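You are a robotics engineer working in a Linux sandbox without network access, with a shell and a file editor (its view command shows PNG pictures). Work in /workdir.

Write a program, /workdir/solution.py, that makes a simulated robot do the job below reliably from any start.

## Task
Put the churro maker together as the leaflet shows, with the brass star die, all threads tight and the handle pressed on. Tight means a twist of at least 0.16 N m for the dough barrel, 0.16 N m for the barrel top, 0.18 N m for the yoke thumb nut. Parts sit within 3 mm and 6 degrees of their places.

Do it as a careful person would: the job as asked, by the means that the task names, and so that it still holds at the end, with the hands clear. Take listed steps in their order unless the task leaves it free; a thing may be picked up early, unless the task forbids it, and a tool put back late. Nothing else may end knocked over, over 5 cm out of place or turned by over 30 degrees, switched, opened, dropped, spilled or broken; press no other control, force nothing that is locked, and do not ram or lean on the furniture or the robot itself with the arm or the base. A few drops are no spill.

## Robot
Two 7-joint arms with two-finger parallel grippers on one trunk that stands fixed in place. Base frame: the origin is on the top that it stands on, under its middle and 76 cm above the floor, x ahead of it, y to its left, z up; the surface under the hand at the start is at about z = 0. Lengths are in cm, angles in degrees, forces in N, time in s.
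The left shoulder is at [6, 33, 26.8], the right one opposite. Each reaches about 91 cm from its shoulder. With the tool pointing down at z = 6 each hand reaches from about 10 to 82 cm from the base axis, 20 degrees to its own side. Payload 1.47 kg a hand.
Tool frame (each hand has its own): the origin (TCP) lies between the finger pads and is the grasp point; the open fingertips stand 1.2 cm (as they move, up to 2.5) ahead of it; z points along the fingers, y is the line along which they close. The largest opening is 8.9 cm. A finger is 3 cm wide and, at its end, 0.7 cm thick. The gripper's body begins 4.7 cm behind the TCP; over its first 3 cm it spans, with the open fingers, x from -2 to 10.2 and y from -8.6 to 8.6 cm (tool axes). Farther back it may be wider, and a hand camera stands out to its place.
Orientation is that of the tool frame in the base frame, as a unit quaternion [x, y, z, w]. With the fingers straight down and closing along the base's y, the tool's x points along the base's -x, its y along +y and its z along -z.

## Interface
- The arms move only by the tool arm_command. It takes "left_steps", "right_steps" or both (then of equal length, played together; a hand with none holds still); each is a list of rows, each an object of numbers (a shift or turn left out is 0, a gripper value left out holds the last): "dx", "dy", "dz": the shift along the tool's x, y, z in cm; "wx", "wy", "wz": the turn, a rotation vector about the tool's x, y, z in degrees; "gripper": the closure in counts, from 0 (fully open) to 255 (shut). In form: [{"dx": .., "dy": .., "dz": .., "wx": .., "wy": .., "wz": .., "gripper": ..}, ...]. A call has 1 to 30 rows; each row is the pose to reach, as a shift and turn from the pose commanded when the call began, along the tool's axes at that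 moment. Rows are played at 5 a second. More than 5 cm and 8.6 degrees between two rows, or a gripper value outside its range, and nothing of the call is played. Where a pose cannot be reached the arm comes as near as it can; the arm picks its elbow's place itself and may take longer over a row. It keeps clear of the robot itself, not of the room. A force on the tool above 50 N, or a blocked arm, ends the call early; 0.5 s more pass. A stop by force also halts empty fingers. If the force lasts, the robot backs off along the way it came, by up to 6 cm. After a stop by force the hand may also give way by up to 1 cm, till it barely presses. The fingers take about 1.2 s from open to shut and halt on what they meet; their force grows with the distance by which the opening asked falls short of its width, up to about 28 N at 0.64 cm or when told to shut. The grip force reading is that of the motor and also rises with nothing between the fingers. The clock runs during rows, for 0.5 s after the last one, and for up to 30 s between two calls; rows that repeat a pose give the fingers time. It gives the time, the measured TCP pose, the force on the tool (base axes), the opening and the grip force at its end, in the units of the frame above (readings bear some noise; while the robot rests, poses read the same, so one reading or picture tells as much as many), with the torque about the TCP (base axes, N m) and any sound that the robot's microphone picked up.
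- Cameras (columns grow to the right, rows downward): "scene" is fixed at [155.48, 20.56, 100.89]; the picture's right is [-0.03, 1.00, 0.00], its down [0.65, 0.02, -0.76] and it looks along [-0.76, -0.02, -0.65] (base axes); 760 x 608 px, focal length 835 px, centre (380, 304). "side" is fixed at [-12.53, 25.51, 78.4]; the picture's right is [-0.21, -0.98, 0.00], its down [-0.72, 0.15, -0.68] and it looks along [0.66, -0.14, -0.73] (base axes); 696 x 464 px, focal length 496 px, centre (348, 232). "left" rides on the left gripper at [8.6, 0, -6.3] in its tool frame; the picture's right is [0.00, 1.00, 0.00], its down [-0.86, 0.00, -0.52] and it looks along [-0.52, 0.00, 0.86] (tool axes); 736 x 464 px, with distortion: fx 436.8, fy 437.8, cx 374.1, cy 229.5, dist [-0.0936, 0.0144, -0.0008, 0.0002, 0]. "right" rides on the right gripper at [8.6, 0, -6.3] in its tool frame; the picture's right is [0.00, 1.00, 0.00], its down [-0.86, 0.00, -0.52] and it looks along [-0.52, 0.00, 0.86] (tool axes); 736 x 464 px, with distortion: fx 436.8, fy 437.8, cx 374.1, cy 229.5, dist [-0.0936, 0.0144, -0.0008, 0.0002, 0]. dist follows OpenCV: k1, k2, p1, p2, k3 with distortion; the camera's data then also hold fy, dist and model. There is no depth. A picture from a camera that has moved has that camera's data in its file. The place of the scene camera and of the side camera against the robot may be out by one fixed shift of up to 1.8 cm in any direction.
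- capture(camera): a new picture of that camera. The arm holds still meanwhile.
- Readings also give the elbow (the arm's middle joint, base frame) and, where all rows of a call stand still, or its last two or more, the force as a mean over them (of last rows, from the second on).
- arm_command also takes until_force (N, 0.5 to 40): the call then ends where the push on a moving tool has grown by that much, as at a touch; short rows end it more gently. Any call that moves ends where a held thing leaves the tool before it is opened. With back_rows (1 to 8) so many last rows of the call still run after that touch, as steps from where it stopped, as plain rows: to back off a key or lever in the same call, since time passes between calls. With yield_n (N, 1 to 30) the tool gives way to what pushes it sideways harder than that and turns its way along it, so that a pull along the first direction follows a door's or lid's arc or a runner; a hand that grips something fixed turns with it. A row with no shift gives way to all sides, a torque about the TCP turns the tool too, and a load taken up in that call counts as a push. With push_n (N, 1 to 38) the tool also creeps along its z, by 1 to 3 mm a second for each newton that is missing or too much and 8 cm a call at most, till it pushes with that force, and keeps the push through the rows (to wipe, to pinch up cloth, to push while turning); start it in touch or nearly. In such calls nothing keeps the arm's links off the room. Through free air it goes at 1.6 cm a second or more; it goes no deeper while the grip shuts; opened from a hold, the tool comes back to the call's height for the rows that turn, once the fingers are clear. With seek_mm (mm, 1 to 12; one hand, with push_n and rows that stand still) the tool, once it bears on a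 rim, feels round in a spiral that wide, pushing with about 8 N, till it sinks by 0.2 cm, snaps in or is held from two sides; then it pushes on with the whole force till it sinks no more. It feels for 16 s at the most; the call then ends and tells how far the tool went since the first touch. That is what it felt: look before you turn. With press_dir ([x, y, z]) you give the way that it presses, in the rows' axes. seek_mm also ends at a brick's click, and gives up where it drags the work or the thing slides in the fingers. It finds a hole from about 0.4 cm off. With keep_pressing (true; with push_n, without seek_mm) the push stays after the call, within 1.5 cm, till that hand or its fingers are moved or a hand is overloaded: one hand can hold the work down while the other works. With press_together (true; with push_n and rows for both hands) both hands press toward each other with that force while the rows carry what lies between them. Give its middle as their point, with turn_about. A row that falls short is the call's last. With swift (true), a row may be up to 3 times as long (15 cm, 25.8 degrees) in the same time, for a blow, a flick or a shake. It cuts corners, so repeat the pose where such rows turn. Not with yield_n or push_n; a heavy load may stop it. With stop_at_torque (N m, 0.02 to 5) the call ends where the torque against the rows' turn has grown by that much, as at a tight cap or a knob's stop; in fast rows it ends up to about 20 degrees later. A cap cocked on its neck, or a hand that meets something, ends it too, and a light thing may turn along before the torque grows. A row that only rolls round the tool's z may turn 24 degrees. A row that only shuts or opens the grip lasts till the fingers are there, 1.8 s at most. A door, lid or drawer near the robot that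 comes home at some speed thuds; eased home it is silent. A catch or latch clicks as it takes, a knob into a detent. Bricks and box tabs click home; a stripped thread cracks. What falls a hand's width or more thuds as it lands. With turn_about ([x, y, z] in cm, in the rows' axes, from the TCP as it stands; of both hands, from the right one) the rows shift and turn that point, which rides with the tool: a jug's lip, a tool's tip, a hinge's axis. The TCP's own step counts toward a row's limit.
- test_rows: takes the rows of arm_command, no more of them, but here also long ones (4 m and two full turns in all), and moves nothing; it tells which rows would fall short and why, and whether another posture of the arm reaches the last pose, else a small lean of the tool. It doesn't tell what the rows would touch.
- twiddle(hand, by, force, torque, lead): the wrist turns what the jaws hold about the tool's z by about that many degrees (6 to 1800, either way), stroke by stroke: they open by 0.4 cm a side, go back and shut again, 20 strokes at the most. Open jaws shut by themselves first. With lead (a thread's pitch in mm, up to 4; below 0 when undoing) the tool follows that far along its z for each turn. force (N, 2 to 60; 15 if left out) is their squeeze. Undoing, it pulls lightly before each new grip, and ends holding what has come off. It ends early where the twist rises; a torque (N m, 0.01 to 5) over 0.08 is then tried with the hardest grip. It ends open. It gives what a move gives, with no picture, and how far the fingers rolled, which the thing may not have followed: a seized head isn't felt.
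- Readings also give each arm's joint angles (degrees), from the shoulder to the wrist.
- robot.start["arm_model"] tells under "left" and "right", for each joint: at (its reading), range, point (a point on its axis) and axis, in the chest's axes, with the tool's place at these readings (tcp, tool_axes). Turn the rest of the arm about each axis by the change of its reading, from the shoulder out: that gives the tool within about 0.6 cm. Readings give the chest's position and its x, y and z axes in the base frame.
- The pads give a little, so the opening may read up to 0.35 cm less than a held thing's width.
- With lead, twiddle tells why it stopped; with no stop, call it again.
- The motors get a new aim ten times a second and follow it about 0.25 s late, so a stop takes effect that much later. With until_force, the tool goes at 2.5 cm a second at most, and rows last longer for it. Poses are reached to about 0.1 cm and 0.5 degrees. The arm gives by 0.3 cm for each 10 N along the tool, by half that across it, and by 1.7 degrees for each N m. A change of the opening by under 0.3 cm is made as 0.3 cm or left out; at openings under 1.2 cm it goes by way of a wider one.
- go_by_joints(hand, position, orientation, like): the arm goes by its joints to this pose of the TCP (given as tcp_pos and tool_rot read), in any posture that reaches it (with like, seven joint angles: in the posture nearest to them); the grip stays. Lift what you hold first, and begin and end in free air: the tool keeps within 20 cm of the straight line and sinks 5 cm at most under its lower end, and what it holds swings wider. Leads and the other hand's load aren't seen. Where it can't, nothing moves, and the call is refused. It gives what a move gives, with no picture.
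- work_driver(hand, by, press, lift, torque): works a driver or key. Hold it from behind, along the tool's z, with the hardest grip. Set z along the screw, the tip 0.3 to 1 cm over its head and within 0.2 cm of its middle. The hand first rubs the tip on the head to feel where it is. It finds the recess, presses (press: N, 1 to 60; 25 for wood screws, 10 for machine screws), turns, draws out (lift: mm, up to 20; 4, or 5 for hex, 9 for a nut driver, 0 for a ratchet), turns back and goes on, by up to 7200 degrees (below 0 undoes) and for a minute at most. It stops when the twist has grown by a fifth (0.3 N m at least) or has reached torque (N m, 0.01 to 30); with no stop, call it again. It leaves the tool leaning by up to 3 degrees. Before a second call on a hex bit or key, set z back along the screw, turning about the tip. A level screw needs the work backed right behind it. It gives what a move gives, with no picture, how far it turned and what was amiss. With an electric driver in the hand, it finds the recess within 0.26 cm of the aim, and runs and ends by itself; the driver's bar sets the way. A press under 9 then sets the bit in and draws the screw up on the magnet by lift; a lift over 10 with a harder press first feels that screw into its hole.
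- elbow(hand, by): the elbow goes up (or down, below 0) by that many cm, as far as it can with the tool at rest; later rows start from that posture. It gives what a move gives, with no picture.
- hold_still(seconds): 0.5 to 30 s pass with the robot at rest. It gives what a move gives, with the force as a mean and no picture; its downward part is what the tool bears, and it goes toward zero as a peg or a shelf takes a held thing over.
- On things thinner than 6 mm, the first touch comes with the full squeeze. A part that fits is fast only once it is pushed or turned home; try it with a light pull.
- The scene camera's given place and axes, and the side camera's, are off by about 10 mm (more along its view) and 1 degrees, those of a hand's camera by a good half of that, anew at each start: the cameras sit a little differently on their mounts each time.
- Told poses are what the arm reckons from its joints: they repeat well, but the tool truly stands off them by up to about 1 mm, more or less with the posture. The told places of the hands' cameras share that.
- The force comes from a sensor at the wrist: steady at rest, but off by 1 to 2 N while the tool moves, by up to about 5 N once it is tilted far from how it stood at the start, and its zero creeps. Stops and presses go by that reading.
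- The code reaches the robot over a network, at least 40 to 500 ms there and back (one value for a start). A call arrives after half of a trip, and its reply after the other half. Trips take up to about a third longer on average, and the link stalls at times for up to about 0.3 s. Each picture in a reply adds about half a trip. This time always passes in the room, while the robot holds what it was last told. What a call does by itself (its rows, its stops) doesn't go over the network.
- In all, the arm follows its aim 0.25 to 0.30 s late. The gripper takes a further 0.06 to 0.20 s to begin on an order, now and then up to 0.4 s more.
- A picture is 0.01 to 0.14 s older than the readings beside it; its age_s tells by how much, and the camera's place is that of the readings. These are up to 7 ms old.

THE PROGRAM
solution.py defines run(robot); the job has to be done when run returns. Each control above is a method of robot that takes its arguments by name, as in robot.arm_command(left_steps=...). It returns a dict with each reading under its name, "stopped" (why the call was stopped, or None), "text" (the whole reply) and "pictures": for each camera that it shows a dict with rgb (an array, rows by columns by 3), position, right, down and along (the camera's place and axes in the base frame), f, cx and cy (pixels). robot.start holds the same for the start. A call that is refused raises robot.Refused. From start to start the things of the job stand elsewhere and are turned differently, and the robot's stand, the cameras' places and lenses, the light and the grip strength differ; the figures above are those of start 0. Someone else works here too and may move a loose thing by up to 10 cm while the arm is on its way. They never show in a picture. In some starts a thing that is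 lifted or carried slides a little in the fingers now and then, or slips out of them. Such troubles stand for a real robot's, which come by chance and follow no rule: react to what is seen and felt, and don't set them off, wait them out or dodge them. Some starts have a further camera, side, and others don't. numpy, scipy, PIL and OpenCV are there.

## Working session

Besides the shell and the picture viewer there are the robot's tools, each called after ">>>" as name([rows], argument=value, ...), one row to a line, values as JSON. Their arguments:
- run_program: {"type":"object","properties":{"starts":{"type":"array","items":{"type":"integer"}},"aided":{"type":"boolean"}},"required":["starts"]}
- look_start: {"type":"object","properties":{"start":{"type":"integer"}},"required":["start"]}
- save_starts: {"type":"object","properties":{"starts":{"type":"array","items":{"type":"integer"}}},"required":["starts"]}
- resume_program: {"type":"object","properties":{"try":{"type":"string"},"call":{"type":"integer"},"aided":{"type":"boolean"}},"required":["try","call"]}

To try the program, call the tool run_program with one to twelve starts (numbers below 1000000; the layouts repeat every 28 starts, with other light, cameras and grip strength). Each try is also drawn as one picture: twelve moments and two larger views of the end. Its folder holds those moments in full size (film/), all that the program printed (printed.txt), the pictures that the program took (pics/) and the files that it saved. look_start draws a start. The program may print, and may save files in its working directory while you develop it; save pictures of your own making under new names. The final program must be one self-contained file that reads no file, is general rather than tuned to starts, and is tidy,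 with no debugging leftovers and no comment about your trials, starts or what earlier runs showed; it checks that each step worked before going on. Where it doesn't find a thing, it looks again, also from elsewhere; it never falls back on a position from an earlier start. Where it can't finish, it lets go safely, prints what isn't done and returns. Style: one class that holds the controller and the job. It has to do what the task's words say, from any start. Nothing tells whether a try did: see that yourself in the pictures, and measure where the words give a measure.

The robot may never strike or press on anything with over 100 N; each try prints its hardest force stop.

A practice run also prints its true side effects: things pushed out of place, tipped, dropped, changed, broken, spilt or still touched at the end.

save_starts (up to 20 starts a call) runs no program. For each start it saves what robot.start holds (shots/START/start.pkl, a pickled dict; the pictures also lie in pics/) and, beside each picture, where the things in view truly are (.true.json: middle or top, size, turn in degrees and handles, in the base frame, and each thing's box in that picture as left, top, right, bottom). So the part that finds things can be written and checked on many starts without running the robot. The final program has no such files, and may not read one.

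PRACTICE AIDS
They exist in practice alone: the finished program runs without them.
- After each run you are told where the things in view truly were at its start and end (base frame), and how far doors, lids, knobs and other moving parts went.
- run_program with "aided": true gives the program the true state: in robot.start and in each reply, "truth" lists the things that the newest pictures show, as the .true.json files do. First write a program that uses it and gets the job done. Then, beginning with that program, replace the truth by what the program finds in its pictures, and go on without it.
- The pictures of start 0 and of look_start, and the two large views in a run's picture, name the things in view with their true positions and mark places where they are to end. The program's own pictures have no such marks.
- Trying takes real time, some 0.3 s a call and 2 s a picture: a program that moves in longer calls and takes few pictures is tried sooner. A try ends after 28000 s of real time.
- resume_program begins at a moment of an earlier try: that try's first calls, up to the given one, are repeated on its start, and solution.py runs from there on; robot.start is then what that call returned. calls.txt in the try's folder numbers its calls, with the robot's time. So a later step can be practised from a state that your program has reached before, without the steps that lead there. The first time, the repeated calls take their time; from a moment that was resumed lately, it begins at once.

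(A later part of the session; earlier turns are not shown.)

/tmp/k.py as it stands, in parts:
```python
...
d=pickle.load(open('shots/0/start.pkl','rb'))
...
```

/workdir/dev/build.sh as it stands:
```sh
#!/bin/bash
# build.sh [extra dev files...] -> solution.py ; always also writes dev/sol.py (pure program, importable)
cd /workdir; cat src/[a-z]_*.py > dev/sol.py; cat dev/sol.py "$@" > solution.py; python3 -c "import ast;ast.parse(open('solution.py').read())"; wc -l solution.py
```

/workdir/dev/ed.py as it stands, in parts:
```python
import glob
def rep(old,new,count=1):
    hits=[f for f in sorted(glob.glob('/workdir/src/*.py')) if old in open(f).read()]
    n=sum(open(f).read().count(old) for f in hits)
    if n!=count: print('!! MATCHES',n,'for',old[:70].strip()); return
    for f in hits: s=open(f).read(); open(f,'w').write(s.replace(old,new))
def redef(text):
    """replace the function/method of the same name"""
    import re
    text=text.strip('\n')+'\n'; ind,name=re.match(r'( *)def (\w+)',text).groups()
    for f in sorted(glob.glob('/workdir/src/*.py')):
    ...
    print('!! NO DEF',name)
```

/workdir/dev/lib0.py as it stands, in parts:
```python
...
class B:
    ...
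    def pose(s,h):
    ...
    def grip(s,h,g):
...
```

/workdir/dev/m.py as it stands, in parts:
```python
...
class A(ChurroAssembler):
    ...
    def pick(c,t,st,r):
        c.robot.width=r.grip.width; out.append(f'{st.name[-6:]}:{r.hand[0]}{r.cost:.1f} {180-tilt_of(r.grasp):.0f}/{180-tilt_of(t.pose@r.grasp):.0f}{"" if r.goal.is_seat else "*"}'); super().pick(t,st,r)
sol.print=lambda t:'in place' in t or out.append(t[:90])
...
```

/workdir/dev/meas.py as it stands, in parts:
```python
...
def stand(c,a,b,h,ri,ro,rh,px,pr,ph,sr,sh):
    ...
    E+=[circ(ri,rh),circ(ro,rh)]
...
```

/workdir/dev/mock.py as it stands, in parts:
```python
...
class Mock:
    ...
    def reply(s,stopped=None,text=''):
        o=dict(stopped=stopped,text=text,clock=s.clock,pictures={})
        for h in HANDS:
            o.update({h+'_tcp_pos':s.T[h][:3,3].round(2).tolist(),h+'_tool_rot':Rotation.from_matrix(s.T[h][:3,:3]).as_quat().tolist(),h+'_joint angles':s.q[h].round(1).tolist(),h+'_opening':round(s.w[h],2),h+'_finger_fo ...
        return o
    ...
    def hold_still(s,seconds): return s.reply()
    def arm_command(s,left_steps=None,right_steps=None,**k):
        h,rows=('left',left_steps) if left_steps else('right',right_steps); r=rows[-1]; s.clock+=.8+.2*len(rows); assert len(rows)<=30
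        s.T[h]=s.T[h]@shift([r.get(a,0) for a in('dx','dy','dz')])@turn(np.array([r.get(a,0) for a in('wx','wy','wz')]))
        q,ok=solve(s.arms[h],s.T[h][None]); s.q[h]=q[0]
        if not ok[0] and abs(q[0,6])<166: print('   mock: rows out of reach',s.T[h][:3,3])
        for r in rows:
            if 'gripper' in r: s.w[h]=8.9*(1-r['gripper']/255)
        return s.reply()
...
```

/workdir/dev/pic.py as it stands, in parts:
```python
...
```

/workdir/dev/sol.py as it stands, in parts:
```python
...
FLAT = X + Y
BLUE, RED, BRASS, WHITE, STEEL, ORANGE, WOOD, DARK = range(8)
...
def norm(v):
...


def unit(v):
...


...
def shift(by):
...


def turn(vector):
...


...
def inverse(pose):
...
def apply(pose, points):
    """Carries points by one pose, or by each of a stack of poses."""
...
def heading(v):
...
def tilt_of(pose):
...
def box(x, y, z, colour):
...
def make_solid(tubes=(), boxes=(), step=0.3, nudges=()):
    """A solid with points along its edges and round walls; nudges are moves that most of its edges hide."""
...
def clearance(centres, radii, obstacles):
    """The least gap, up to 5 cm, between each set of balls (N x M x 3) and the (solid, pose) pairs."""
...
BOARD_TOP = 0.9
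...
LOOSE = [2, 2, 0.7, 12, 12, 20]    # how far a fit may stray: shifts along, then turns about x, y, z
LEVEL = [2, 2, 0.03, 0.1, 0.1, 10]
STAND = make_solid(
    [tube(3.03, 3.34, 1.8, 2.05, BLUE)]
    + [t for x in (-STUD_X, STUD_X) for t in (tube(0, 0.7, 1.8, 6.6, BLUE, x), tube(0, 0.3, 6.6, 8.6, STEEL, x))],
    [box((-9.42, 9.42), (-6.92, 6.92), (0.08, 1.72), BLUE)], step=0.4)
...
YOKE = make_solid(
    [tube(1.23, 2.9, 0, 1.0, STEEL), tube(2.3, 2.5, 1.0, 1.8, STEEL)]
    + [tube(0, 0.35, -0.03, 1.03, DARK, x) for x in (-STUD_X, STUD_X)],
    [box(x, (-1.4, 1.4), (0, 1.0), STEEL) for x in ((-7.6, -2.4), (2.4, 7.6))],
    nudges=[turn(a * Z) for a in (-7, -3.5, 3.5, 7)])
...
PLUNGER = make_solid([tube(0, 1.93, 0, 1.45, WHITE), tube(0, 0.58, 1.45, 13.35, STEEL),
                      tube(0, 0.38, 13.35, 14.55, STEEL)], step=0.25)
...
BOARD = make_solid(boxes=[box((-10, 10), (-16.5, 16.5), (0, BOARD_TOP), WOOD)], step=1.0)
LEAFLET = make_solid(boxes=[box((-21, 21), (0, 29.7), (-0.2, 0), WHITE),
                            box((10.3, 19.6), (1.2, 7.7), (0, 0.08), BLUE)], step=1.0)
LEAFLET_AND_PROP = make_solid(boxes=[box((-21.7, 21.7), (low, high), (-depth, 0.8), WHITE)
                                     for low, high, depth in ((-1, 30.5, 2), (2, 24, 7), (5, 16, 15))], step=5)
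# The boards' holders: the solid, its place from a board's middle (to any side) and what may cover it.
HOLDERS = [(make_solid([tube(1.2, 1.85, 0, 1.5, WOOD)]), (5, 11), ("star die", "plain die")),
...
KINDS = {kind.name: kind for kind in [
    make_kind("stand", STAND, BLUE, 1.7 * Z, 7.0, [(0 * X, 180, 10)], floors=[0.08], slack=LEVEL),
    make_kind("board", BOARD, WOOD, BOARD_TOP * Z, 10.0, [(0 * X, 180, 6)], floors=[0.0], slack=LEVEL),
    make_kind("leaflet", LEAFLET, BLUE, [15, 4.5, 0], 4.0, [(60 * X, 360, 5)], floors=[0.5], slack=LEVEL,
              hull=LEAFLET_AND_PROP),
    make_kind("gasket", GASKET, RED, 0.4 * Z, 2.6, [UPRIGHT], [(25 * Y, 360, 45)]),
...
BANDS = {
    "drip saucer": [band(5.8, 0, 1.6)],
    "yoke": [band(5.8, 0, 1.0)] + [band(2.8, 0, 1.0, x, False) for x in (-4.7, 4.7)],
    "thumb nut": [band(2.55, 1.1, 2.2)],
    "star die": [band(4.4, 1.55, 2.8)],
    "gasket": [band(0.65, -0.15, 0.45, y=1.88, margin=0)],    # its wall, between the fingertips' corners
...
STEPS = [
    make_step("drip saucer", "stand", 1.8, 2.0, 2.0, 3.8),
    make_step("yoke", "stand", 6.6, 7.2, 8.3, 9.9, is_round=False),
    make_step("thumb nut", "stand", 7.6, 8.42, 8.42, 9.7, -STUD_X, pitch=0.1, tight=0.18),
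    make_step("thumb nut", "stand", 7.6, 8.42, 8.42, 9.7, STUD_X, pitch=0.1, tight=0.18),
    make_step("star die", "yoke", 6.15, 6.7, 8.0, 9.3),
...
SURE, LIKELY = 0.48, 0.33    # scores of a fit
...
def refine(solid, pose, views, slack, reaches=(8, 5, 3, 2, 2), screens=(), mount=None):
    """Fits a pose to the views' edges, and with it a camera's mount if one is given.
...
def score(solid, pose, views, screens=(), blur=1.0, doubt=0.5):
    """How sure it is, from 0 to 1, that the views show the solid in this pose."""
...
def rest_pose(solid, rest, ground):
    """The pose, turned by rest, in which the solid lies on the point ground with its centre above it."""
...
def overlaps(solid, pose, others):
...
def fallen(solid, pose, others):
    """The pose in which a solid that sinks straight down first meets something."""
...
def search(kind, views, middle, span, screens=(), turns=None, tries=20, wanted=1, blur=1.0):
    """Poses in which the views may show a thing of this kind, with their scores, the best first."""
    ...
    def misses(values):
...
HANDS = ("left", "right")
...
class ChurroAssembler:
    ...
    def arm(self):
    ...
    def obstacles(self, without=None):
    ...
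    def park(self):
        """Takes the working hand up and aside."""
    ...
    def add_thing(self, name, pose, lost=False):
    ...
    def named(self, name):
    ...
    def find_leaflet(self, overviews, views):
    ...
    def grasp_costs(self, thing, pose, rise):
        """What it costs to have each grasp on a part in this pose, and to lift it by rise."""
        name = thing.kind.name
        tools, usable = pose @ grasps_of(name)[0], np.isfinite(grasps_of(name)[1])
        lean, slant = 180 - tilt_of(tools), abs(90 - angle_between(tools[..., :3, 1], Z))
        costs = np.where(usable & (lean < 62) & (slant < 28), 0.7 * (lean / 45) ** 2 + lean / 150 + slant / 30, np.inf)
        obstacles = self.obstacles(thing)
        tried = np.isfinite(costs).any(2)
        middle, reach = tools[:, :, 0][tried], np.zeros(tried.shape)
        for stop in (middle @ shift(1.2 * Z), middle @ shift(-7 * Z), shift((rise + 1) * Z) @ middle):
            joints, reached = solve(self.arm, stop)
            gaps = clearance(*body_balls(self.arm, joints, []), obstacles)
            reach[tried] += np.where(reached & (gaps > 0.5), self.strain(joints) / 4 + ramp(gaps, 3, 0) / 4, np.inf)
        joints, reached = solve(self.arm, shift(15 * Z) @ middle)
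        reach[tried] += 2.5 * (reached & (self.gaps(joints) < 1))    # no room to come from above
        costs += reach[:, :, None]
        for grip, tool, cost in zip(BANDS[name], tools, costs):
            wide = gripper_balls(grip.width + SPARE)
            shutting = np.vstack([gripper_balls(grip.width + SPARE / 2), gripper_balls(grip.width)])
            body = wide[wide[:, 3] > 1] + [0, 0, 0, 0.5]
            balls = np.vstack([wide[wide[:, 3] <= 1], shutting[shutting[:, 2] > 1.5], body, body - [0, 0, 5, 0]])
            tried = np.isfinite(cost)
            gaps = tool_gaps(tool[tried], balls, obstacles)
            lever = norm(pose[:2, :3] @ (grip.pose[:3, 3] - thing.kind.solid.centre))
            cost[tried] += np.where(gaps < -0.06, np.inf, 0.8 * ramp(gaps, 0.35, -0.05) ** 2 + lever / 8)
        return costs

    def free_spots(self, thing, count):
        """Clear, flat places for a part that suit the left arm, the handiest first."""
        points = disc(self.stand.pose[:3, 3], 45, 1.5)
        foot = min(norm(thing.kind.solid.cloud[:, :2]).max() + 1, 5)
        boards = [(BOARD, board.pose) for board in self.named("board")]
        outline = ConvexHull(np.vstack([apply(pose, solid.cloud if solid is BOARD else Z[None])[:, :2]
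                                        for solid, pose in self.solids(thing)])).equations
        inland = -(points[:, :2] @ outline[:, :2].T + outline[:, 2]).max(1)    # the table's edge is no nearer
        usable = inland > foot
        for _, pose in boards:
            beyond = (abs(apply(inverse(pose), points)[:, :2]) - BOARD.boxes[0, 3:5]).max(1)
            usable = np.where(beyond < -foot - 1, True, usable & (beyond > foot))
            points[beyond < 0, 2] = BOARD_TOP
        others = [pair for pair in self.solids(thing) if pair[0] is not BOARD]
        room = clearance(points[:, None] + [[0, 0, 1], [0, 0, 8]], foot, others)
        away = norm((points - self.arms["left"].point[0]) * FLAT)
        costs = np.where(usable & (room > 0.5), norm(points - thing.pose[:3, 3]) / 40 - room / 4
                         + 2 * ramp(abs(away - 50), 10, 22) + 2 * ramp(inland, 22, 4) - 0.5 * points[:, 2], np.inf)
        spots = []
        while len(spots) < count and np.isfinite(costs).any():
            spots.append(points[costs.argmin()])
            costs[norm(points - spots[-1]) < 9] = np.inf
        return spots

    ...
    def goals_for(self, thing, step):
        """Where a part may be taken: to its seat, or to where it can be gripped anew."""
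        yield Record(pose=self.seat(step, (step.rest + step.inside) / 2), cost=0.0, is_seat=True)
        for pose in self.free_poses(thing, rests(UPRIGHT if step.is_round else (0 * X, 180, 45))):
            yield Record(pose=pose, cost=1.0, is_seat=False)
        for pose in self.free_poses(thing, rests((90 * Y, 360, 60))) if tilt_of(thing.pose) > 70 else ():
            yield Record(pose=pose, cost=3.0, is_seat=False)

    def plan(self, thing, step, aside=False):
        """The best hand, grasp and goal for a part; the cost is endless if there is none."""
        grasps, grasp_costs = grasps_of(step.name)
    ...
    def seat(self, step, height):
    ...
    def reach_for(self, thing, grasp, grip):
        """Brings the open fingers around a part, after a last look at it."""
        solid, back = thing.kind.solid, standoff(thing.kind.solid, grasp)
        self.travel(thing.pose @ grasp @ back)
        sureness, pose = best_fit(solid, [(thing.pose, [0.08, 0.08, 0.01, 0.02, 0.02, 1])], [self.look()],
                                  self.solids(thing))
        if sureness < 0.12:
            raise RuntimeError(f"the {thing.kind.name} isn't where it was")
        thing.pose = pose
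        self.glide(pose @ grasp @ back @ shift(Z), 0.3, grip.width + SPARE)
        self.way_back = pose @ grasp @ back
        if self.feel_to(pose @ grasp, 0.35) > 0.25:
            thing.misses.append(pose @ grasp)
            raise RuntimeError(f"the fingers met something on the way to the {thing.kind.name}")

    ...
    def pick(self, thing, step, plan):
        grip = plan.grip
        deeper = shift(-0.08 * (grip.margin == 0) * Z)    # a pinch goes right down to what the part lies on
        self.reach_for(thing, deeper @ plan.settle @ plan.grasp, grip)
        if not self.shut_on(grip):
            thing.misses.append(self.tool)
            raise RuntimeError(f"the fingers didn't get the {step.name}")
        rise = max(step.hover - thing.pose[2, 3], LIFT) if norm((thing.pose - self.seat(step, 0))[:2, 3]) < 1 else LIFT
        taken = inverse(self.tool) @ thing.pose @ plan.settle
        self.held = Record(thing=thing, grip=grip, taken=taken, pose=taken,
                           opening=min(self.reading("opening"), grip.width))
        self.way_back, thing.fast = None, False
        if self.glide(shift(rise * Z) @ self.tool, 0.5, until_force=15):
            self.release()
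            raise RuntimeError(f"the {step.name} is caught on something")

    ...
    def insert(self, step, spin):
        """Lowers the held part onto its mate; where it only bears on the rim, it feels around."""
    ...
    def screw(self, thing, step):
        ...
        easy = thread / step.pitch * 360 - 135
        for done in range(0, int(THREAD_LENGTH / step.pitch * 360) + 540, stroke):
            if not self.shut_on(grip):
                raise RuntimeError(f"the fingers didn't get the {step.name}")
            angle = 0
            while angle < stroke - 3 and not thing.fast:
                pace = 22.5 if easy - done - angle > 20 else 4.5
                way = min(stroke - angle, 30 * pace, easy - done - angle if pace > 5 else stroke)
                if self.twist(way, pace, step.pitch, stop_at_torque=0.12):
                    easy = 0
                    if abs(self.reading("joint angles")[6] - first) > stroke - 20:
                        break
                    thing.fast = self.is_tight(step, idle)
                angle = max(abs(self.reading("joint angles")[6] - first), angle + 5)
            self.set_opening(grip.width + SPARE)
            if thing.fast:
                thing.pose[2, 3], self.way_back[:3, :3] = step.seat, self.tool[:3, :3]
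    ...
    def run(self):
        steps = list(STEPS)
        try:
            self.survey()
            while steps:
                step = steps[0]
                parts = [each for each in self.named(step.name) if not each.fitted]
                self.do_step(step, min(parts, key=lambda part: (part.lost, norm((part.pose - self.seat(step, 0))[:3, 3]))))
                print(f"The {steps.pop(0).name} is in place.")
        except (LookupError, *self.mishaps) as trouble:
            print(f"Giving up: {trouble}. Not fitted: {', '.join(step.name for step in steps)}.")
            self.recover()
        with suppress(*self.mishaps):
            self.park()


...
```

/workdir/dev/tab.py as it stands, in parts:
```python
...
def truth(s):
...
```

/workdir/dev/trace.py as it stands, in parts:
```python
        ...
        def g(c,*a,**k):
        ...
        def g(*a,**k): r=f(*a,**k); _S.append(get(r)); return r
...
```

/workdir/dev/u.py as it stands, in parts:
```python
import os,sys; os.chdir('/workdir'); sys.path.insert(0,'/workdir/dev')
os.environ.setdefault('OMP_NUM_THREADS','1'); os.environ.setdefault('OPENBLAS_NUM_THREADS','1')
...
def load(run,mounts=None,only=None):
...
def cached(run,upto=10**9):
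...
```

View /workdir/v/a.png

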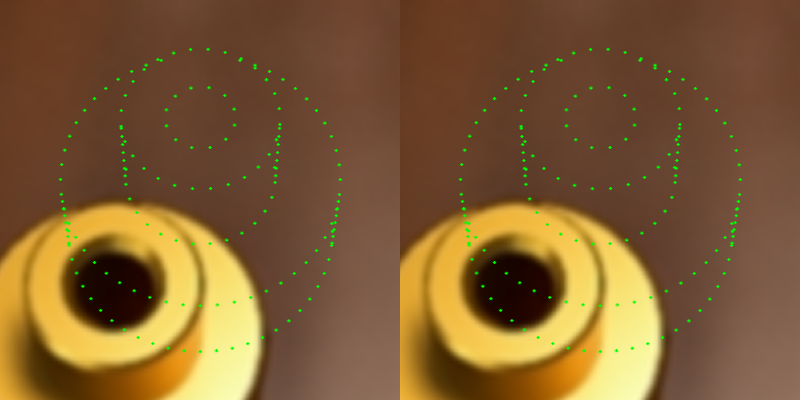

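```bash
cd /workdir; grep -E "^ *#(193) " runs/023_start168/log.txt | cut -c100-300;  grep -E "^ *#(130) " runs/023_start191/log.txt | cut -c90-300; grep -E "^@13[2-9] .*inspect" runs/023_start191/log.txt | cut -c1-120; grep -E "^ *#20[5-9] " runs/023_start168/log.txt | cut -c1-150; cat > /tmp/e.py <<'E'
import sys; sys.path.insert(0,'/workdir/dev')
from ed import *
rep('''LEAFLET = make_solid(''','''BOARD_HULL = make_solid(boxes=[box((-10.25, 10.25), (-16.75, 16.75), (0, BOARD_TOP), WOOD)], step=5)
LEAFLET = make_solid(''')
rep('''[(0 * X, 180, 6)], floors=[0.0], slack=LEVEL),''','''[(0 * X, 180, 6)], floors=[0.0], slack=LEVEL,
              hull=BOARD_HULL),''')
rep("solid.cloud if solid is BOARD else","solid.cloud if solid is BOARD_HULL else")
rep("if pair[0] is not BOARD]","if pair[0] is not BOARD_HULL]")
rep('''        boards = [(BOARD, board.pose) for board in self.named("board")]
''','')
rep('''        for _, pose in boards:
            beyond = (abs(apply(inverse(pose), points)''','''        for board in self.named("board"):
            beyond = (abs(apply(inverse(board.pose), points)''')
rep('''        middle, reach = tools[:, :, 0][tried], np.zeros(tried.shape)
''','''        outward = shift(0.7 * unit((pose[:3, 3] - self.arm.point[0]) * FLAT))    # the fine places stray so far
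        middle, reach = outward @ tools[:, :, 0][tried], np.zeros(tried.shape)
''')
rep('''            thing.misses.append(pose @ grasp)
''','')
rep('''            thing.misses.append(self.tool)
            raise RuntimeError(f"the fingers didn't get the {step.name}")
''','''            raise RuntimeError(f"the fingers didn't get the {step.name}")
        thing.misses.pop()
''')
rep('''        self.reach_for(thing, deeper @ plan.settle''','''        thing.misses.append(thing.pose @ plan.settle @ plan.grasp)    # till it has worked
        self.reach_for(thing, deeper @ plan.settle''')
rep('''            yield Record(pose=pose, cost=3.0, is_seat=False)
''','''            yield Record(pose=pose, cost=3.0, is_seat=False)
            if tilt_of(thing.pose) > 135:
                yield Record(pose=shift(1.2 * Z) @ pose, cost=6.0, is_seat=False)    # the fingers touch down first
''')
E
python3 /tmp/e.py; cat > dev/odd.py <<'E'
from u import *
# plan chains for parts in odd rests
c=cached('023_start168',50); c.hand='left'; rng=np.random.default_rng(int(sys.argv[1]))
for name,tilts in [('thumb nut',[180*X,90*Y,65*Y]),('drip saucer',[180*X]),('barrel top',[180*X]),('star die',[180*X,90*Y]),('yoke',[180*X,75*X]),('handle',[180*X,90*X]),('barrel',[180*X])]:
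    if sys.argv[2:] and name.split()[-1] not in sys.argv[2:]: continue
    t=c.named(name)[0]; st=[s for s in STEPS if s.name==name][0]; old=t.pose
    for tilt in tilts:
        spot=c.free_spots(t,3)[rng.integers(3)]; t.pose=shift(-.1*Z)@rest_pose(t.kind.solid,turn(rng.uniform(0,360)*Z)@turn(tilt+rng.normal(0,1,3)),spot); s=f'{name} {tilt.max():.0f}:'; t0=time.time()
        for _ in range(5):
            p=c.plan(t,st); s+=f' {p.hand[0]}{p.cost:.1f}'
            if np.isinf(p.cost) or p.goal.is_seat: break
            t.pose=p.goal.pose@p.spin; low=apply(t.pose,t.kind.solid.cloud)[:,2].min(); s+=f'({180-tilt_of(p.grasp):.0f}->t{tilt_of(t.pose):.0f} z{low:.1f})'
            if low>1.1: t.pose=shift(-1.2*Z)@t.pose
        print(s,f'cpu{time.time()-t0:.0f}',flush=True)
    t.pose=old
E
cd dev; python3 -c "import u"; (python3 odd.py 1 > /tmp/m1.txt 2>&1 & python3 odd.py 2 > /tmp/m2.txt 2>&1; wait); cat /tmp/m1.txt /tmp/m2.txt
```

```text
ped in row 13 (left hand): t
75/0.1 stopped in row 13 (left hand): t
@139 t255 inspect: =0.77 thumb nut at[69.48 48.73  2.  ] tilt0.0 err[ 0.08 -0.07  0.  ] ttilt0 [0.61 0.77 0.77 0.82 0.56
  #205 arm l t345 p[62.65,9.97,7.16] q[12,30,6,111,62,28,97] F[0.4,-0.4,0.0] Tz0.02 w3.75/0.0 
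  #206 arm l t349 p[63.61,7.42,3.59] q[13,37,8,106,66,25,95] F[0.4,0.2,-0.1] Tz-0.02 w3.75/0.0 
  #207 arm l t350 p[63.63,7.45,3.61] q[13,37,8,106,66,25,95] F[0.2,-0.2,0.3] Tz0.01 w2.57/25.0 
  #208 arm l t352 p[63.56,7.45,6.13] q[14,34,7,108,63,26,98] F[0.2,0.1,-1.0] Tz0.01 w2.57/25.5 
  #209 go_ l t354 p[59.41,5.97,10.67] q[19,29,1,101,30,48,113] F[0.1,0.9,1.1] Tz0.01 w1.55/0.1 stopped (left hand): the held th
thumb nut 180: l16.3(150->t90 z1.2) l4.7(30->t0 z0.0) l0.1 cpu25
thumb nut 90: l6.1(60->t0 z0.0) l0.1 cpu8
thumb nut 65: l3.2(30->t0 z0.0) l0.1 cpu6
drip saucer 180: l13.4(150->t90 z0.0) l4.6(30->t0 z0.9) l0.2 cpu27
barrel top 180: l12.1(150->t90 z0.0) l4.7(30->t0 z0.0) l0.2 cpu25
star die 180: l13.1(120->t90 z0.0) l4.3(30->t0 z0.0) l0.1 cpu24
star die 90: l4.4(60->t0 z0.0) l0.1 cpu9
yoke 180: l12.3(135->t90 z0.0) l5.1(30->t0 z0.0) l0.3 cpu73
yoke 75: linf cpu0
handle 180: l12.2(135->t90 z0.0) l4.5(30->t0 z0.0) l0.2 cpu96
handle 90: l12.5(90->t90 z0.0) l4.3(45->t0 z0.0) l0.2 cpu66
barrel 180: l11.7(135->t90 z0.9) l4.0(60->t0 z0.9) l0.1 cpu34
thumb nut 180: l16.3(150->t90 z1.2) l4.7(30->t0 z0.0) l0.1 cpu26
thumb nut 90: l4.9(60->t0 z0.0) l0.1 cpu11
thumb nut 65: l3.0 cpu5
drip saucer 180: l13.3(150->t90 z0.0) l4.6(30->t0 z0.9) l0.2 cpu26
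barrel top 180: l12.4(150->t90 z0.0) l4.7(30->t0 z0.0) l0.2 cpu22
star die 180: l12.9(120->t90 z0.0) l4.3(30->t0 z0.0) l0.1 cpu25
star die 90: l4.3(30->t0 z0.0) l0.1 cpu9
yoke 180: l12.3(150->t90 z0.0) l5.1(30->t0 z0.0) l0.3 cpu73
yoke 75: linf cpu0
handle 180: l12.2(135->t90 z0.0) l4.5(30->t0 z0.0) l0.2 cpu96
handle 90: l12.0(90->t90 z0.9) l4.2(45->t0 z0.0) l0.2 cpu64
barrel 180: l11.8(135->t90 z0.9) l4.0(60->t0 z0.9) l0.1 cpu34
```

```bash
cd /workdir; ls runs/019_start103 shots/19/pics; python3 dev/pic.py 019_start103 640 2 8 12 16 20; python3 - <<'E'
import sys; sys.path.insert(0,'/workdir/dev')
from u import *
for t in truth(19): print({k:t[k] for k in t if k in('name','centre','size','yaw','tilt')})
im=cv2.imread(glob.glob('shots/19/pics/*scene.png')[0]); cv2.imwrite('v/b.png',cv2.resize(im[130:480,220:720],None,fx=2,fy=2,interpolation=cv2.INTER_CUBIC))
E
```

```text
runs/019_start103:
calls.txt
film
film.png
log.txt
pics
printed.txt
rec00.pkl
rec01.pkl
solution.py

shots/19/pics:
000_left.json
000_left.png
000_left.true.json
000_right.json
000_right.png
000_right.true.json
000_scene.json
000_scene.png
000_scene.true.json
000_side.json
000_side.png
000_side.true.json
{'name': 'churro maker stand', 'centre': [46.3, -1.0, 4.4], 'size': [19.0, 14.0, 8.7], 'yaw': 35.0, 'tilt': 0}
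{'name': 'drip saucer', 'centre': [22.4, 4.2, 1.6], 'size': [5.8, 5.8, 1.6], 'yaw': -98.0, 'tilt': 17}
{'name': 'two-armed yoke', 'centre': [21.7, -8.0, 1.8], 'size': [15.2, 5.8, 1.8], 'yaw': 35.0, 'tilt': 0}
{'name': 'star die', 'centre': [28.4, -22.3, 2.5], 'size': [4.4, 4.4, 3.1], 'yaw': 110.0, 'tilt': 2}
{'name': 'die gasket', 'centre': [22.5, -17.8, 1.9], 'size': [4.4, 4.4, 0.5], 'yaw': 35.0, 'tilt': 0}
{'name': 'dough plunger', 'centre': [79.4, 23.2, 2.3], 'size': [3.9, 3.9, 14.6], 'yaw': 80.0, 'tilt': 94}
{'name': 'yoke thumb nut', 'centre': [69.7, -0.3, 2.0], 'size': [2.6, 2.6, 2.2], 'yaw': -36.0, 'tilt': 0}
{'name': 'yoke thumb nut', 'centre': [83.3, 9.5, 2.0], 'size': [2.6, 2.6, 2.2], 'yaw': 166.0, 'tilt': 0}
{'name': 'barrel top', 'centre': [79.9, 20.4, 1.8], 'size': [5.6, 5.6, 2.2], 'yaw': 4.0, 'tilt': 15}
{'name': 'cross handle', 'centre': [71.3, 13.1, 2.0], 'size': [11.0, 2.2, 2.2], 'yaw': 46.0, 'tilt': 0}
{'name': 'plain die', 'centre': [36.4, -20.2, 2.6], 'size': [4.4, 4.4, 3.1], 'yaw': 35.0, 'tilt': 0}
{'name': 'churro die board', 'centre': [26.0, -14.1, 1.2], 'size': [20.0, 33.0, 2.4], 'yaw': 35.0, 'tilt': 0}
{'name': 'churro maker leaflet', 'centre': [58.3, 20.4, 9.0], 'size': [42.0, 19.3, 26.5], 'yaw': 68.0, 'tilt': 106}
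```

View /workdir/v/a.png

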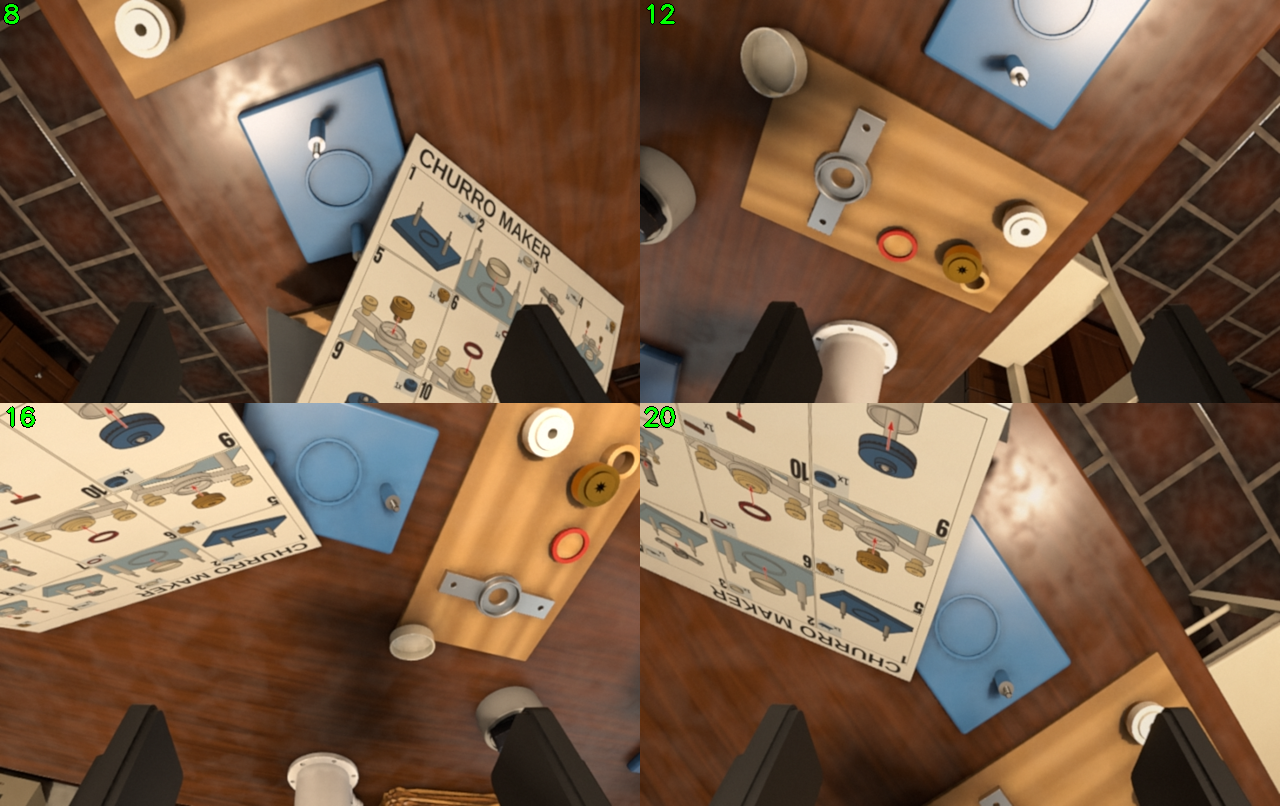

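View /workdir/v/b.png

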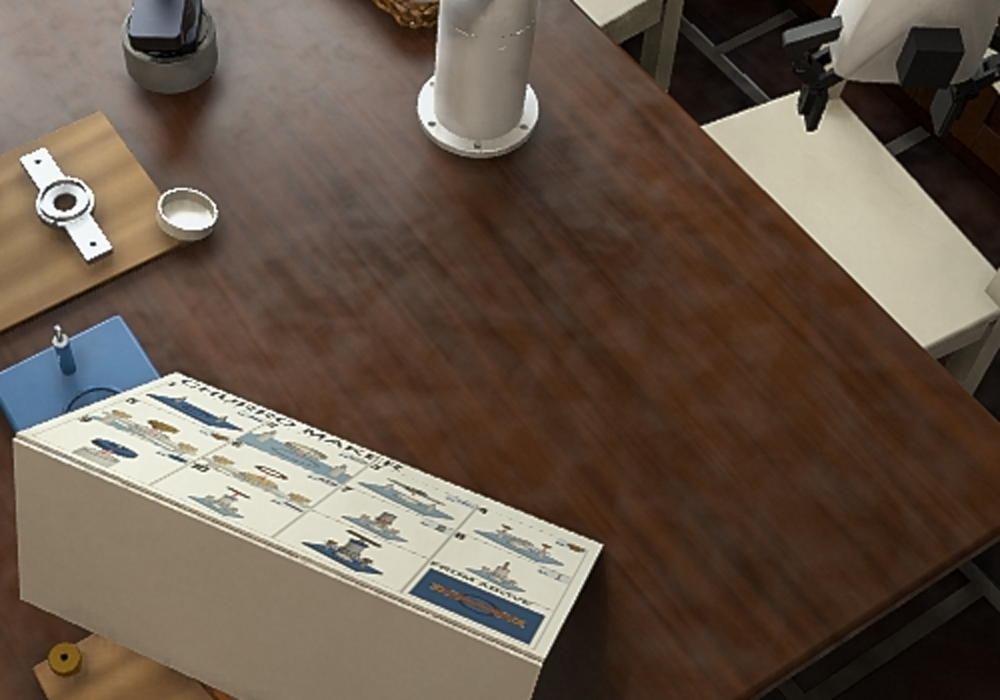

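```bash
cd /workdir; cat dev/replay.py; cat > /tmp/e.py <<'E'
import sys; sys.path.insert(0,'/workdir/dev')
from ed import *
rep('''[(60 * X, 360, 5)], floors=[0.5], slack=LEVEL,
              hull=LEAFLET_AND_PROP),''','''[(60 * X, 360, 5)], [(-46 * X, 360, 5)],
              floors=[0.5], slack=LEVEL, hull=LEAFLET_AND_PROP),''')
E
python3 /tmp/e.py; cat > /tmp/a.py <<'E'
import sys,re; sys.path.insert(0,'/workdir/dev')
from u import *
run='019_start103'; c=cached(run,70); V,T,M=load(run,c.mounts|{'right':np.eye(4)},range(21))
ov=[v for v in V if v.hand not in HANDS]; views=[v for v in V if v.hand in HANDS]; print(len(ov),len(views))
k=KINDS['leaflet']; ims=[]
for turns,slack in ((k.usual,LEVEL),(k.unusual,LEVEL),(k.unusual,LOOSE)):
  for group in [[v] for v in ov]+[views]:
    t0=time.time()
    for s,p in search(k,group,c.stand.pose[:3,3],75,turns=turns,tries=6,blur=2)[:1]:
        p=refine(LEAFLET,p,views,slack,(25,18,12,8,5,3,3,2)); print(round(s,2),round(score(LEAFLET,p,views,doubt=.1),2),p[:3,3],heading(p[:,0]).round(),tilt_of(p).round(),round(time.time()-t0,1))
E
python3 /tmp/a.py
```

```text
# replay.py RUN : replays the recorded replies through the survey (memory/time/accuracy check)
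from u import *
import resource
rss=lambda:resource.getrusage(0).ru_maxrss//1024
class Replay:
    class Refused(Exception): pass
    def __init__(s,run):
        s.R=[r for r in pickle.load(open(f'runs/{run}/rec00.pkl','rb')) if r[0]!='state'][:62]; s.start=unpack(s.R.pop(0)[2]); s.T={}
    def __getattr__(s,name):
        def call(**k):
            n,_,o=s.R.pop(0); assert n==name,(n,name)
            if isinstance(o,str): raise s.Refused(o)
            for t in o.get('truth') or []: s.T[(t['name'],tuple(t['centre']))]=t
            return unpack(o)
        return call
if __name__=='__main__':
  for run in sys.argv[1:]:
    r=Replay(run); a=rss(); c=ChurroAssembler(r); t0=time.process_time(); c.survey(); T=list(r.T.values())
    print(run,'rss',a,rss(),'cpu',round(time.process_time()-t0),[round(10*norm(near_truth(T,t.kind.name,t.pose)[1])) for t in c.things])
  for st in STEPS: c.plan(c.named(st.name)[0],st)
  print(rss())
2 7
0.32 0.11 [49.43 21.35  0.6 ] -105.0 60.0 0.7
0.26 0.0 [-26.65 -34.     0.6 ] 95.0 60.0 0.5
0.18 0.22 [44.45 15.8   0.59] -113.0 60.0 0.8
0.41 0.36 [67.54 16.91 21.99] 69.0 46.0 0.7
0.36 0.03 [ 50.03 -17.72  22.  ] 124.0 46.0 0.5
0.28 0.61 [71.51 25.91 22.02] -112.0 46.0 0.7
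0.41 0.56 [68.22 16.57 21.17] 68.0 43.0 0.7
0.36 0.03 [ 50.43 -17.33  21.91] 126.0 44.0 0.6
0.28 0.64 [71.34 25.42 22.17] -111.0 46.0 0.7
```

```bash
cd /workdir; sed -i 's/(-46 \* X, 360, 5)/(-43 * X, 360, 5)/' src/b_things.py; cat > /tmp/a.py <<'E'
import sys,re; sys.path.insert(0,'/workdir/dev')
from u import *
import u
u.records=lambda run:[r for r in pickle.load(open(f'runs/{run}/rec00.pkl','rb')) if r[0]!='state']
runs=['019_start103']+[d.split('/')[1] for d in sorted(glob.glob('runs/02[23]*'))]
for run in runs[int(sys.argv[1])::2]:
  c=cached(run,70); V,T,M=u.load(run,{'right':np.eye(4)}|c.mounts,range(30))
  ov=[v for v in V if v.hand not in HANDS]; views=[v for v in V if v.hand in HANDS][:6]
  true=c.named('leaflet')[0].pose[:3,3] if '103' not in run else np.array([68.2,16.6,21.2])
  k=KINDS['leaflet']; R=[]
  for group in [[v] for v in ov]+[views]:
    for s,p in search(k,group,c.stand.pose[:3,3],75,turns=k.usual+k.unusual,tries=6,blur=2)[:1]:
        p=refine(LEAFLET,p,views,LEVEL,(25,18,12,8,5,3,3,2)); R.append(f"{'T' if norm(p[:3,3]-true)<2 else 'F'}{tilt_of(p):.0f} {s:.2f} {score(LEAFLET,p,views,doubt=.1):.2f} {score(LEAFLET,p,views):.2f}")
  print(run[9:],' | '.join(R).replace('0.','.'),flush=True)
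E
python3 -c "
import sys; sys.path.insert(0,'dev'); import u"; (python3 /tmp/a.py 0 > /tmp/m1.txt 2>&1 & python3 /tmp/a.py 1 > /tmp/m2.txt 2>&1; wait); cat /tmp/m1.txt /tmp/m2.txt
```

```text
103 T43 .44 .54 .34 | F43 .34 .05 .04 | F43 .22 .26 .20
145 T60 .61 .37 .16 | F60 .57 .45 .21 | T60 .15 .65 .36
152 F60 .49 .49 .34 | F60 .46 .23 .13 | T60 .35 .76 .49
157 T60 .44 .71 .47 | T60 .61 .72 .48 | F60 .16 .11 .08
162 T60 .56 .51 .36 | T60 .58 .70 .41 | F60 .16 .24 .13
164 F60 .44 .50 .37 | T60 .61 .71 .48 | T60 .13 .22 .10
166 T60 .53 .69 .37 | T60 .45 .29 .16 | T60 .17 .22 .13
169 F60 .41 .27 .14 | T60 .57 .49 .17 | F60 .07 .10 .05
173 F60 .38 .48 .32 | F60 .59 .49 .32 | T60 .47 .71 .45
175 F60 .58 .52 .34 | T60 .65 .74 .44 | T60 .16 .71 .42
178 T60 .54 .67 .38 | F43 .32 .06 .03 | T60 .12 .67 .38
189 T60 .55 .75 .43 | F60 .63 .54 .33 | T60 .28 .75 .43
194 F60 .50 .41 .23 | F60 .55 .14 .05 | T60 .12 .69 .38
144 F60 .35 .24 .11 | F43 .33 .00 .00 | T60 .18 .48 .32
149 T60 .53 .32 .19 | T60 .60 .52 .34 | T60 .31 .67 .43
156 F60 .42 .05 .01 | F60 .53 .48 .19 | T60 .21 .45 .21
161 F60 .47 .15 .07 | F60 .55 .13 .06 | T60 .40 .70 .44
163 T60 .53 .63 .31 | T60 .61 .63 .31 | T60 .21 .63 .31
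165 F43 .37 .09 .05 | T60 .49 .53 .27 | F60 .04 .05 .04
168 F43 .41 .12 .06 | T60 .56 .22 .09 | T60 .11 .26 .12
171 T60 .48 .72 .46 | F60 .54 .23 .07 | F60 .24 .25 .17
174 T60 .60 .60 .27 | T60 .63 .35 .13 | T60 .14 .55 .27
176 T60 .63 .31 .12 | T60 .53 .33 .12 | T60 .04 .25 .13
184 T60 .58 .68 .36 | T60 .58 .68 .36 | F60 .09 .11 .07
191 T60 .43 .67 .35 | F60 .52 .51 .30 | T60 .21 .67 .36
```

```bash
cd /workdir; cat > /tmp/e.py <<'E'
import sys; sys.path.insert(0,'/workdir/dev')
from ed import *
redef('''    def find_leaflet(self, overviews, views):
        """Finds the leaflet, standing or fallen, so that the arms can keep clear of it."""
        kind, fits = KINDS["leaflet"], []
        for group in [[view] for view in overviews] + [views]:
            found = search(kind, group, self.stand.pose[:3, 3], 75, turns=kind.usual + kind.unusual, tries=6, blur=2)
            for sureness, pose in found[:1]:
                pose = refine(LEAFLET, pose, views, LEVEL, (25, 18, 12, 8, 5, 3, 3, 2))
                fits.append((sureness + score(LEAFLET, pose, views, doubt=0.1), pose))
        sureness, pose = max(fits, key=lambda fit: fit[0], default=(0, None))
        if sureness > LIKELY:
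            self.add_thing("leaflet", pose)
            self.unseen_height = BOARD_TOP + PLUNGER.height
            if overlaps(YOKE, self.stand.pose @ shift(STAND.height * Z), [(kind.hull, pose)]):
                raise LookupError("the leaflet lies over the stand")
''')
E
python3 /tmp/e.py; cat > /tmp/a.py <<'E'
import sys,re; sys.path.insert(0,'/workdir/dev')
from u import *
c=cached('019_start103',70); L=shift([68.2,16.6,20.9])@turn(68*Z)@turn(-43*X)
print(clearance(apply(c.stand.pose@shift(STAND.height*Z),YOKE.filling)[None],0.,[(LEAFLET_AND_PROP,L)]))
for d in sorted(glob.glob('runs/0[12][0369]*')):
    run=d.split('/')[1]
    if int(run[:3])<16: continue
    l=[x for x in open(d+'/log.txt') if x.startswith(' S leaflet')]
    if not l: print(run,'none'); continue
    err=np.array(re.search(r'err\[([^\]]*)\]',l[0]).group(1).split(),float)
    L=cached(run,70).named('leaflet')[0]; e=apply(turn(-heading(L.pose[:,0])*Z),err)+[0,2.1,0]
    if norm(e[:2])>.55: print(run,e)
E
python3 /tmp/a.py; awk 'length>120 {print FILENAME": "FNR": "length}' src/*.py
```

```text
[-3.31]
019_start103 [1.04 0.84 4.44]
019_start84 [1.07 0.52 0.14]
src/h_carry.py: 444: 123Traceback (most recent call last):
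  File "/tmp/a.py", line 11, in <module>
    L=cached(run,70).named('leaflet')[0]; e=apply(turn(-heading(L.pose[:,0])*Z),err)+[0,2.1,0]
      ~~~~~~^^^^^^^^
  File "/workdir/dev/u.py", line 91, in cached
    d=pickle.load(open(f,'rb')); e=Record(**d); e.things=[Record(**dict(t,kind=KINDS[t['kind']])) for t in d['things']]; e.fix=[(HOLDERS[i][0],p) for i,p in d['fixtures']]
                                   ~~~~~~^^^^^
TypeError: types.SimpleNamespace() argument after ** must be a mapping, not NoneType
```

```bash
cd /workdir; cat > /tmp/e.py <<'E'
import sys; sys.path.insert(0,'/workdir/dev')
from ed import *
rep('''                step = steps[0]
                parts = [each for each in self.named(step.name) if not each.fitted]
                self.do_step(step, min(parts, key=lambda part: (part.lost, norm((part.pose - self.seat(step, 0))[:3, 3]))))
''','''                step, seat = steps[0], self.seat(steps[0], 0)
                parts = [each for each in self.named(step.name) if not each.fitted]
                self.do_step(step, min(parts, key=lambda part: (part.lost, norm((part.pose - seat)[:3, 3]))))
''')
E
python3 /tmp/e.py; cat > dev/fuzz.py <<'E'
# fuzz.py first last : one step in the mock with the part at a random place; prints troubles
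from mock import *
import traceback
RUNS=[d.split('/')[1] for d in sorted(glob.glob('runs/02[23]*')+glob.glob('runs/020*')+glob.glob('runs/019*')) if not d.endswith(('t87','t135','t103'))]
sol.best_fit=lambda so,g,v,scr=(),**k:(.6*bool(v),g[0][0]); sol.refine=lambda so,p,*a,**k:p; sol.search=lambda *a,**k:[]; sol.agreement=lambda *a,**k:(1,1,1)
sol.scan=lambda so,p,*a:(1,p)
_mv=sol.make_view; sol.colour_maps=lambda im:None
class M2(Mock):
    def reply(s,*a):
        o=Mock.reply(s,*a)
        for h in HANDS:
            o[h+'_opening']=max(o[h+'_opening'],s.width); o[h+'_torque']=[0,0,.3*(s.w[h]<s.width)]
        return o
    def arm_command(s,**k):
        o=Mock.arm_command(s,**k)
        if 'stop_at_torque' in k and (k.get('left_steps') or k['right_steps'])[0]['wz']<5: o['stopped']='torque'
        return o
class A(ChurroAssembler):
    def calibrate(c): c.mounts[c.hand]=np.eye(4)
    def calibrate_closely(c,v): pass
    def put_down(c,p):
        t=c.held.thing; super().put_down(p); t.pose=p
        if apply(p,t.kind.solid.cloud)[:,2].min()>1.1: t.pose=shift(-1.2*Z)@p
    def press_on(c,t,s): c.sounds.append('snap'); super().press_on(t,s)
    def do_step(c,st,t): c.robot.width=BANDS[st.name][0].width; super().do_step(st,t)
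    def pick(c,t,st,r):
        c.robot.width=r.grip.width; out.append(f'{st.name[-6:]}:{r.hand[0]}{r.cost:.1f} {180-tilt_of(r.grasp):.0f}/{180-tilt_of(t.pose@r.grasp):.0f}{"" if r.goal.is_seat else "*"}'); super().pick(t,st,r)
out=[]; sol.print=lambda t:out.append(t[14:70]); import mock; mock.print=lambda *a:out.append('!rows')
def case(seed):
    rng=np.random.default_rng(seed); run=RUNS[rng.integers(len(RUNS))]; b=cached(run,70)
    r=M2(int(run.split('start')[1])%28); r.width=0; c=A(r); c.unseen_height=0.; c.mounts['left']=np.eye(4)
    for t in b.things: c.add_thing(t.kind.name,t.pose)
    c.stand=c.things[0]; c.fixtures=b.fixtures; k=rng.integers(10)
    for st in STEPS[:k]:
        t=[x for x in c.named(st.name) if not x.fitted][0]; t.pose=c.seat(st,st.seat); t.fitted=True
    st=STEPS[k]; t=[x for x in c.named(st.name) if not x.fitted][0]; mode=rng.integers(2); so=t.kind.solid; p0=apply(t.pose,so.centre)
    for _ in range(300):
        a=rng.uniform(0,2*np.pi); d=np.array([np.cos(a),np.sin(a),0])
        place=(p0+rng.uniform(0,10)*d if mode==0 else p0+min(rng.uniform(0,1.3),1)*(c.seat(st,0)[:3,3]-p0)+rng.uniform(0,8)*d)*FLAT
        tilt={'thumb nut':[0,0,65,90,180],'star die':[48,48,180],'barrel':[0,93],'plunger':[0,98]}.get(st.name,[0]*5+[180])
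        rest=turn(rng.uniform(0,360)*Z)@turn(rng.choice(tilt[:len(tilt)-(mode==0 and tilt[-1]==180)])*Y)
        pose=shift(.1*Z)@fallen(so,rest_pose(so,rest,place+1.95*Z),c.obstacles(t)); low=apply(pose,so.cloud)[:,2].min()
        under=clearance((place+(low-.2)*Z)[None,None],0.,c.obstacles(t))[0]
        if low<1.95 and under<0: break
    t.pose=pose
    for c.hand in HANDS[::-1]: c.park()
    return c,st,t,f'{seed} {run[9:]} {st.name} at{place[:2].round()} rel{apply(inverse(c.stand.pose),place)[:2].round()} t{tilt_of(pose):.0f}'
if __name__=='__main__':
  for seed in (range(int(sys.argv[1]),int(sys.argv[2])) if sys.argv[1]!='-' else map(int,sys.argv[2:])):
    out.clear(); t0=time.process_time()
    try: c,st,t,name=case(seed)
    except Exception as e: print('SETUP',seed,repr(e),flush=True); continue
    try: c.do_step(st,t); res='ok'
    except Exception as e: res='FAIL '+(repr(e)[:60] if 'its place' not in str(e) else '')
    o=[x for i,x in enumerate(out) if x not in out[:i]]
    print(res,name,f'cpu{time.process_time()-t0:.0f}',' | '.join(o[:7]),flush=True)
E
python3 -c "
import sys; sys.path.insert(0,'dev'); from fuzz import *
for r in RUNS: cached(r,70)"; python3 dev/fuzz.py 0 4
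```

```text
ok 0 175 barrel at[65. 41.] rel[28.  9.] t0 cpu5 barrel:l0.1 0/0
ok 1 144 gasket at[38. 16.] rel[-14.  -8.] t180 cpu21 gasket:l13.8 135/45* | gasket:l6.8 60/30
ok 2 174 thumb nut at[66. 59.] rel[32. -0.] t0 cpu3 mb nut:l0.1 0/0
ok 3 173 drip saucer at[41. 10.] rel[-24.  -7.] t0 cpu3 saucer:l0.2 0/0
```

```bash
cd /workdir; sed -i "s/tilt={'thumb nut'/tilt={'gasket':[0],'thumb nut'/" dev/fuzz.py; dev/build.sh dev/rec.py dev/trace.py; (nohup nice -n 19 python3 dev/fuzz.py 4 200 > /tmp/f1.txt 2>&1 &); (nohup nice -n 19 python3 dev/fuzz.py 200 400 > /tmp/f2.txt 2>&1 &); sleep 20; free -m | head -2
```

```text
1876 solution.py
               total        used        free      shared  buff/cache   available
Mem:            3984         553        1140          13        2544        3431
```

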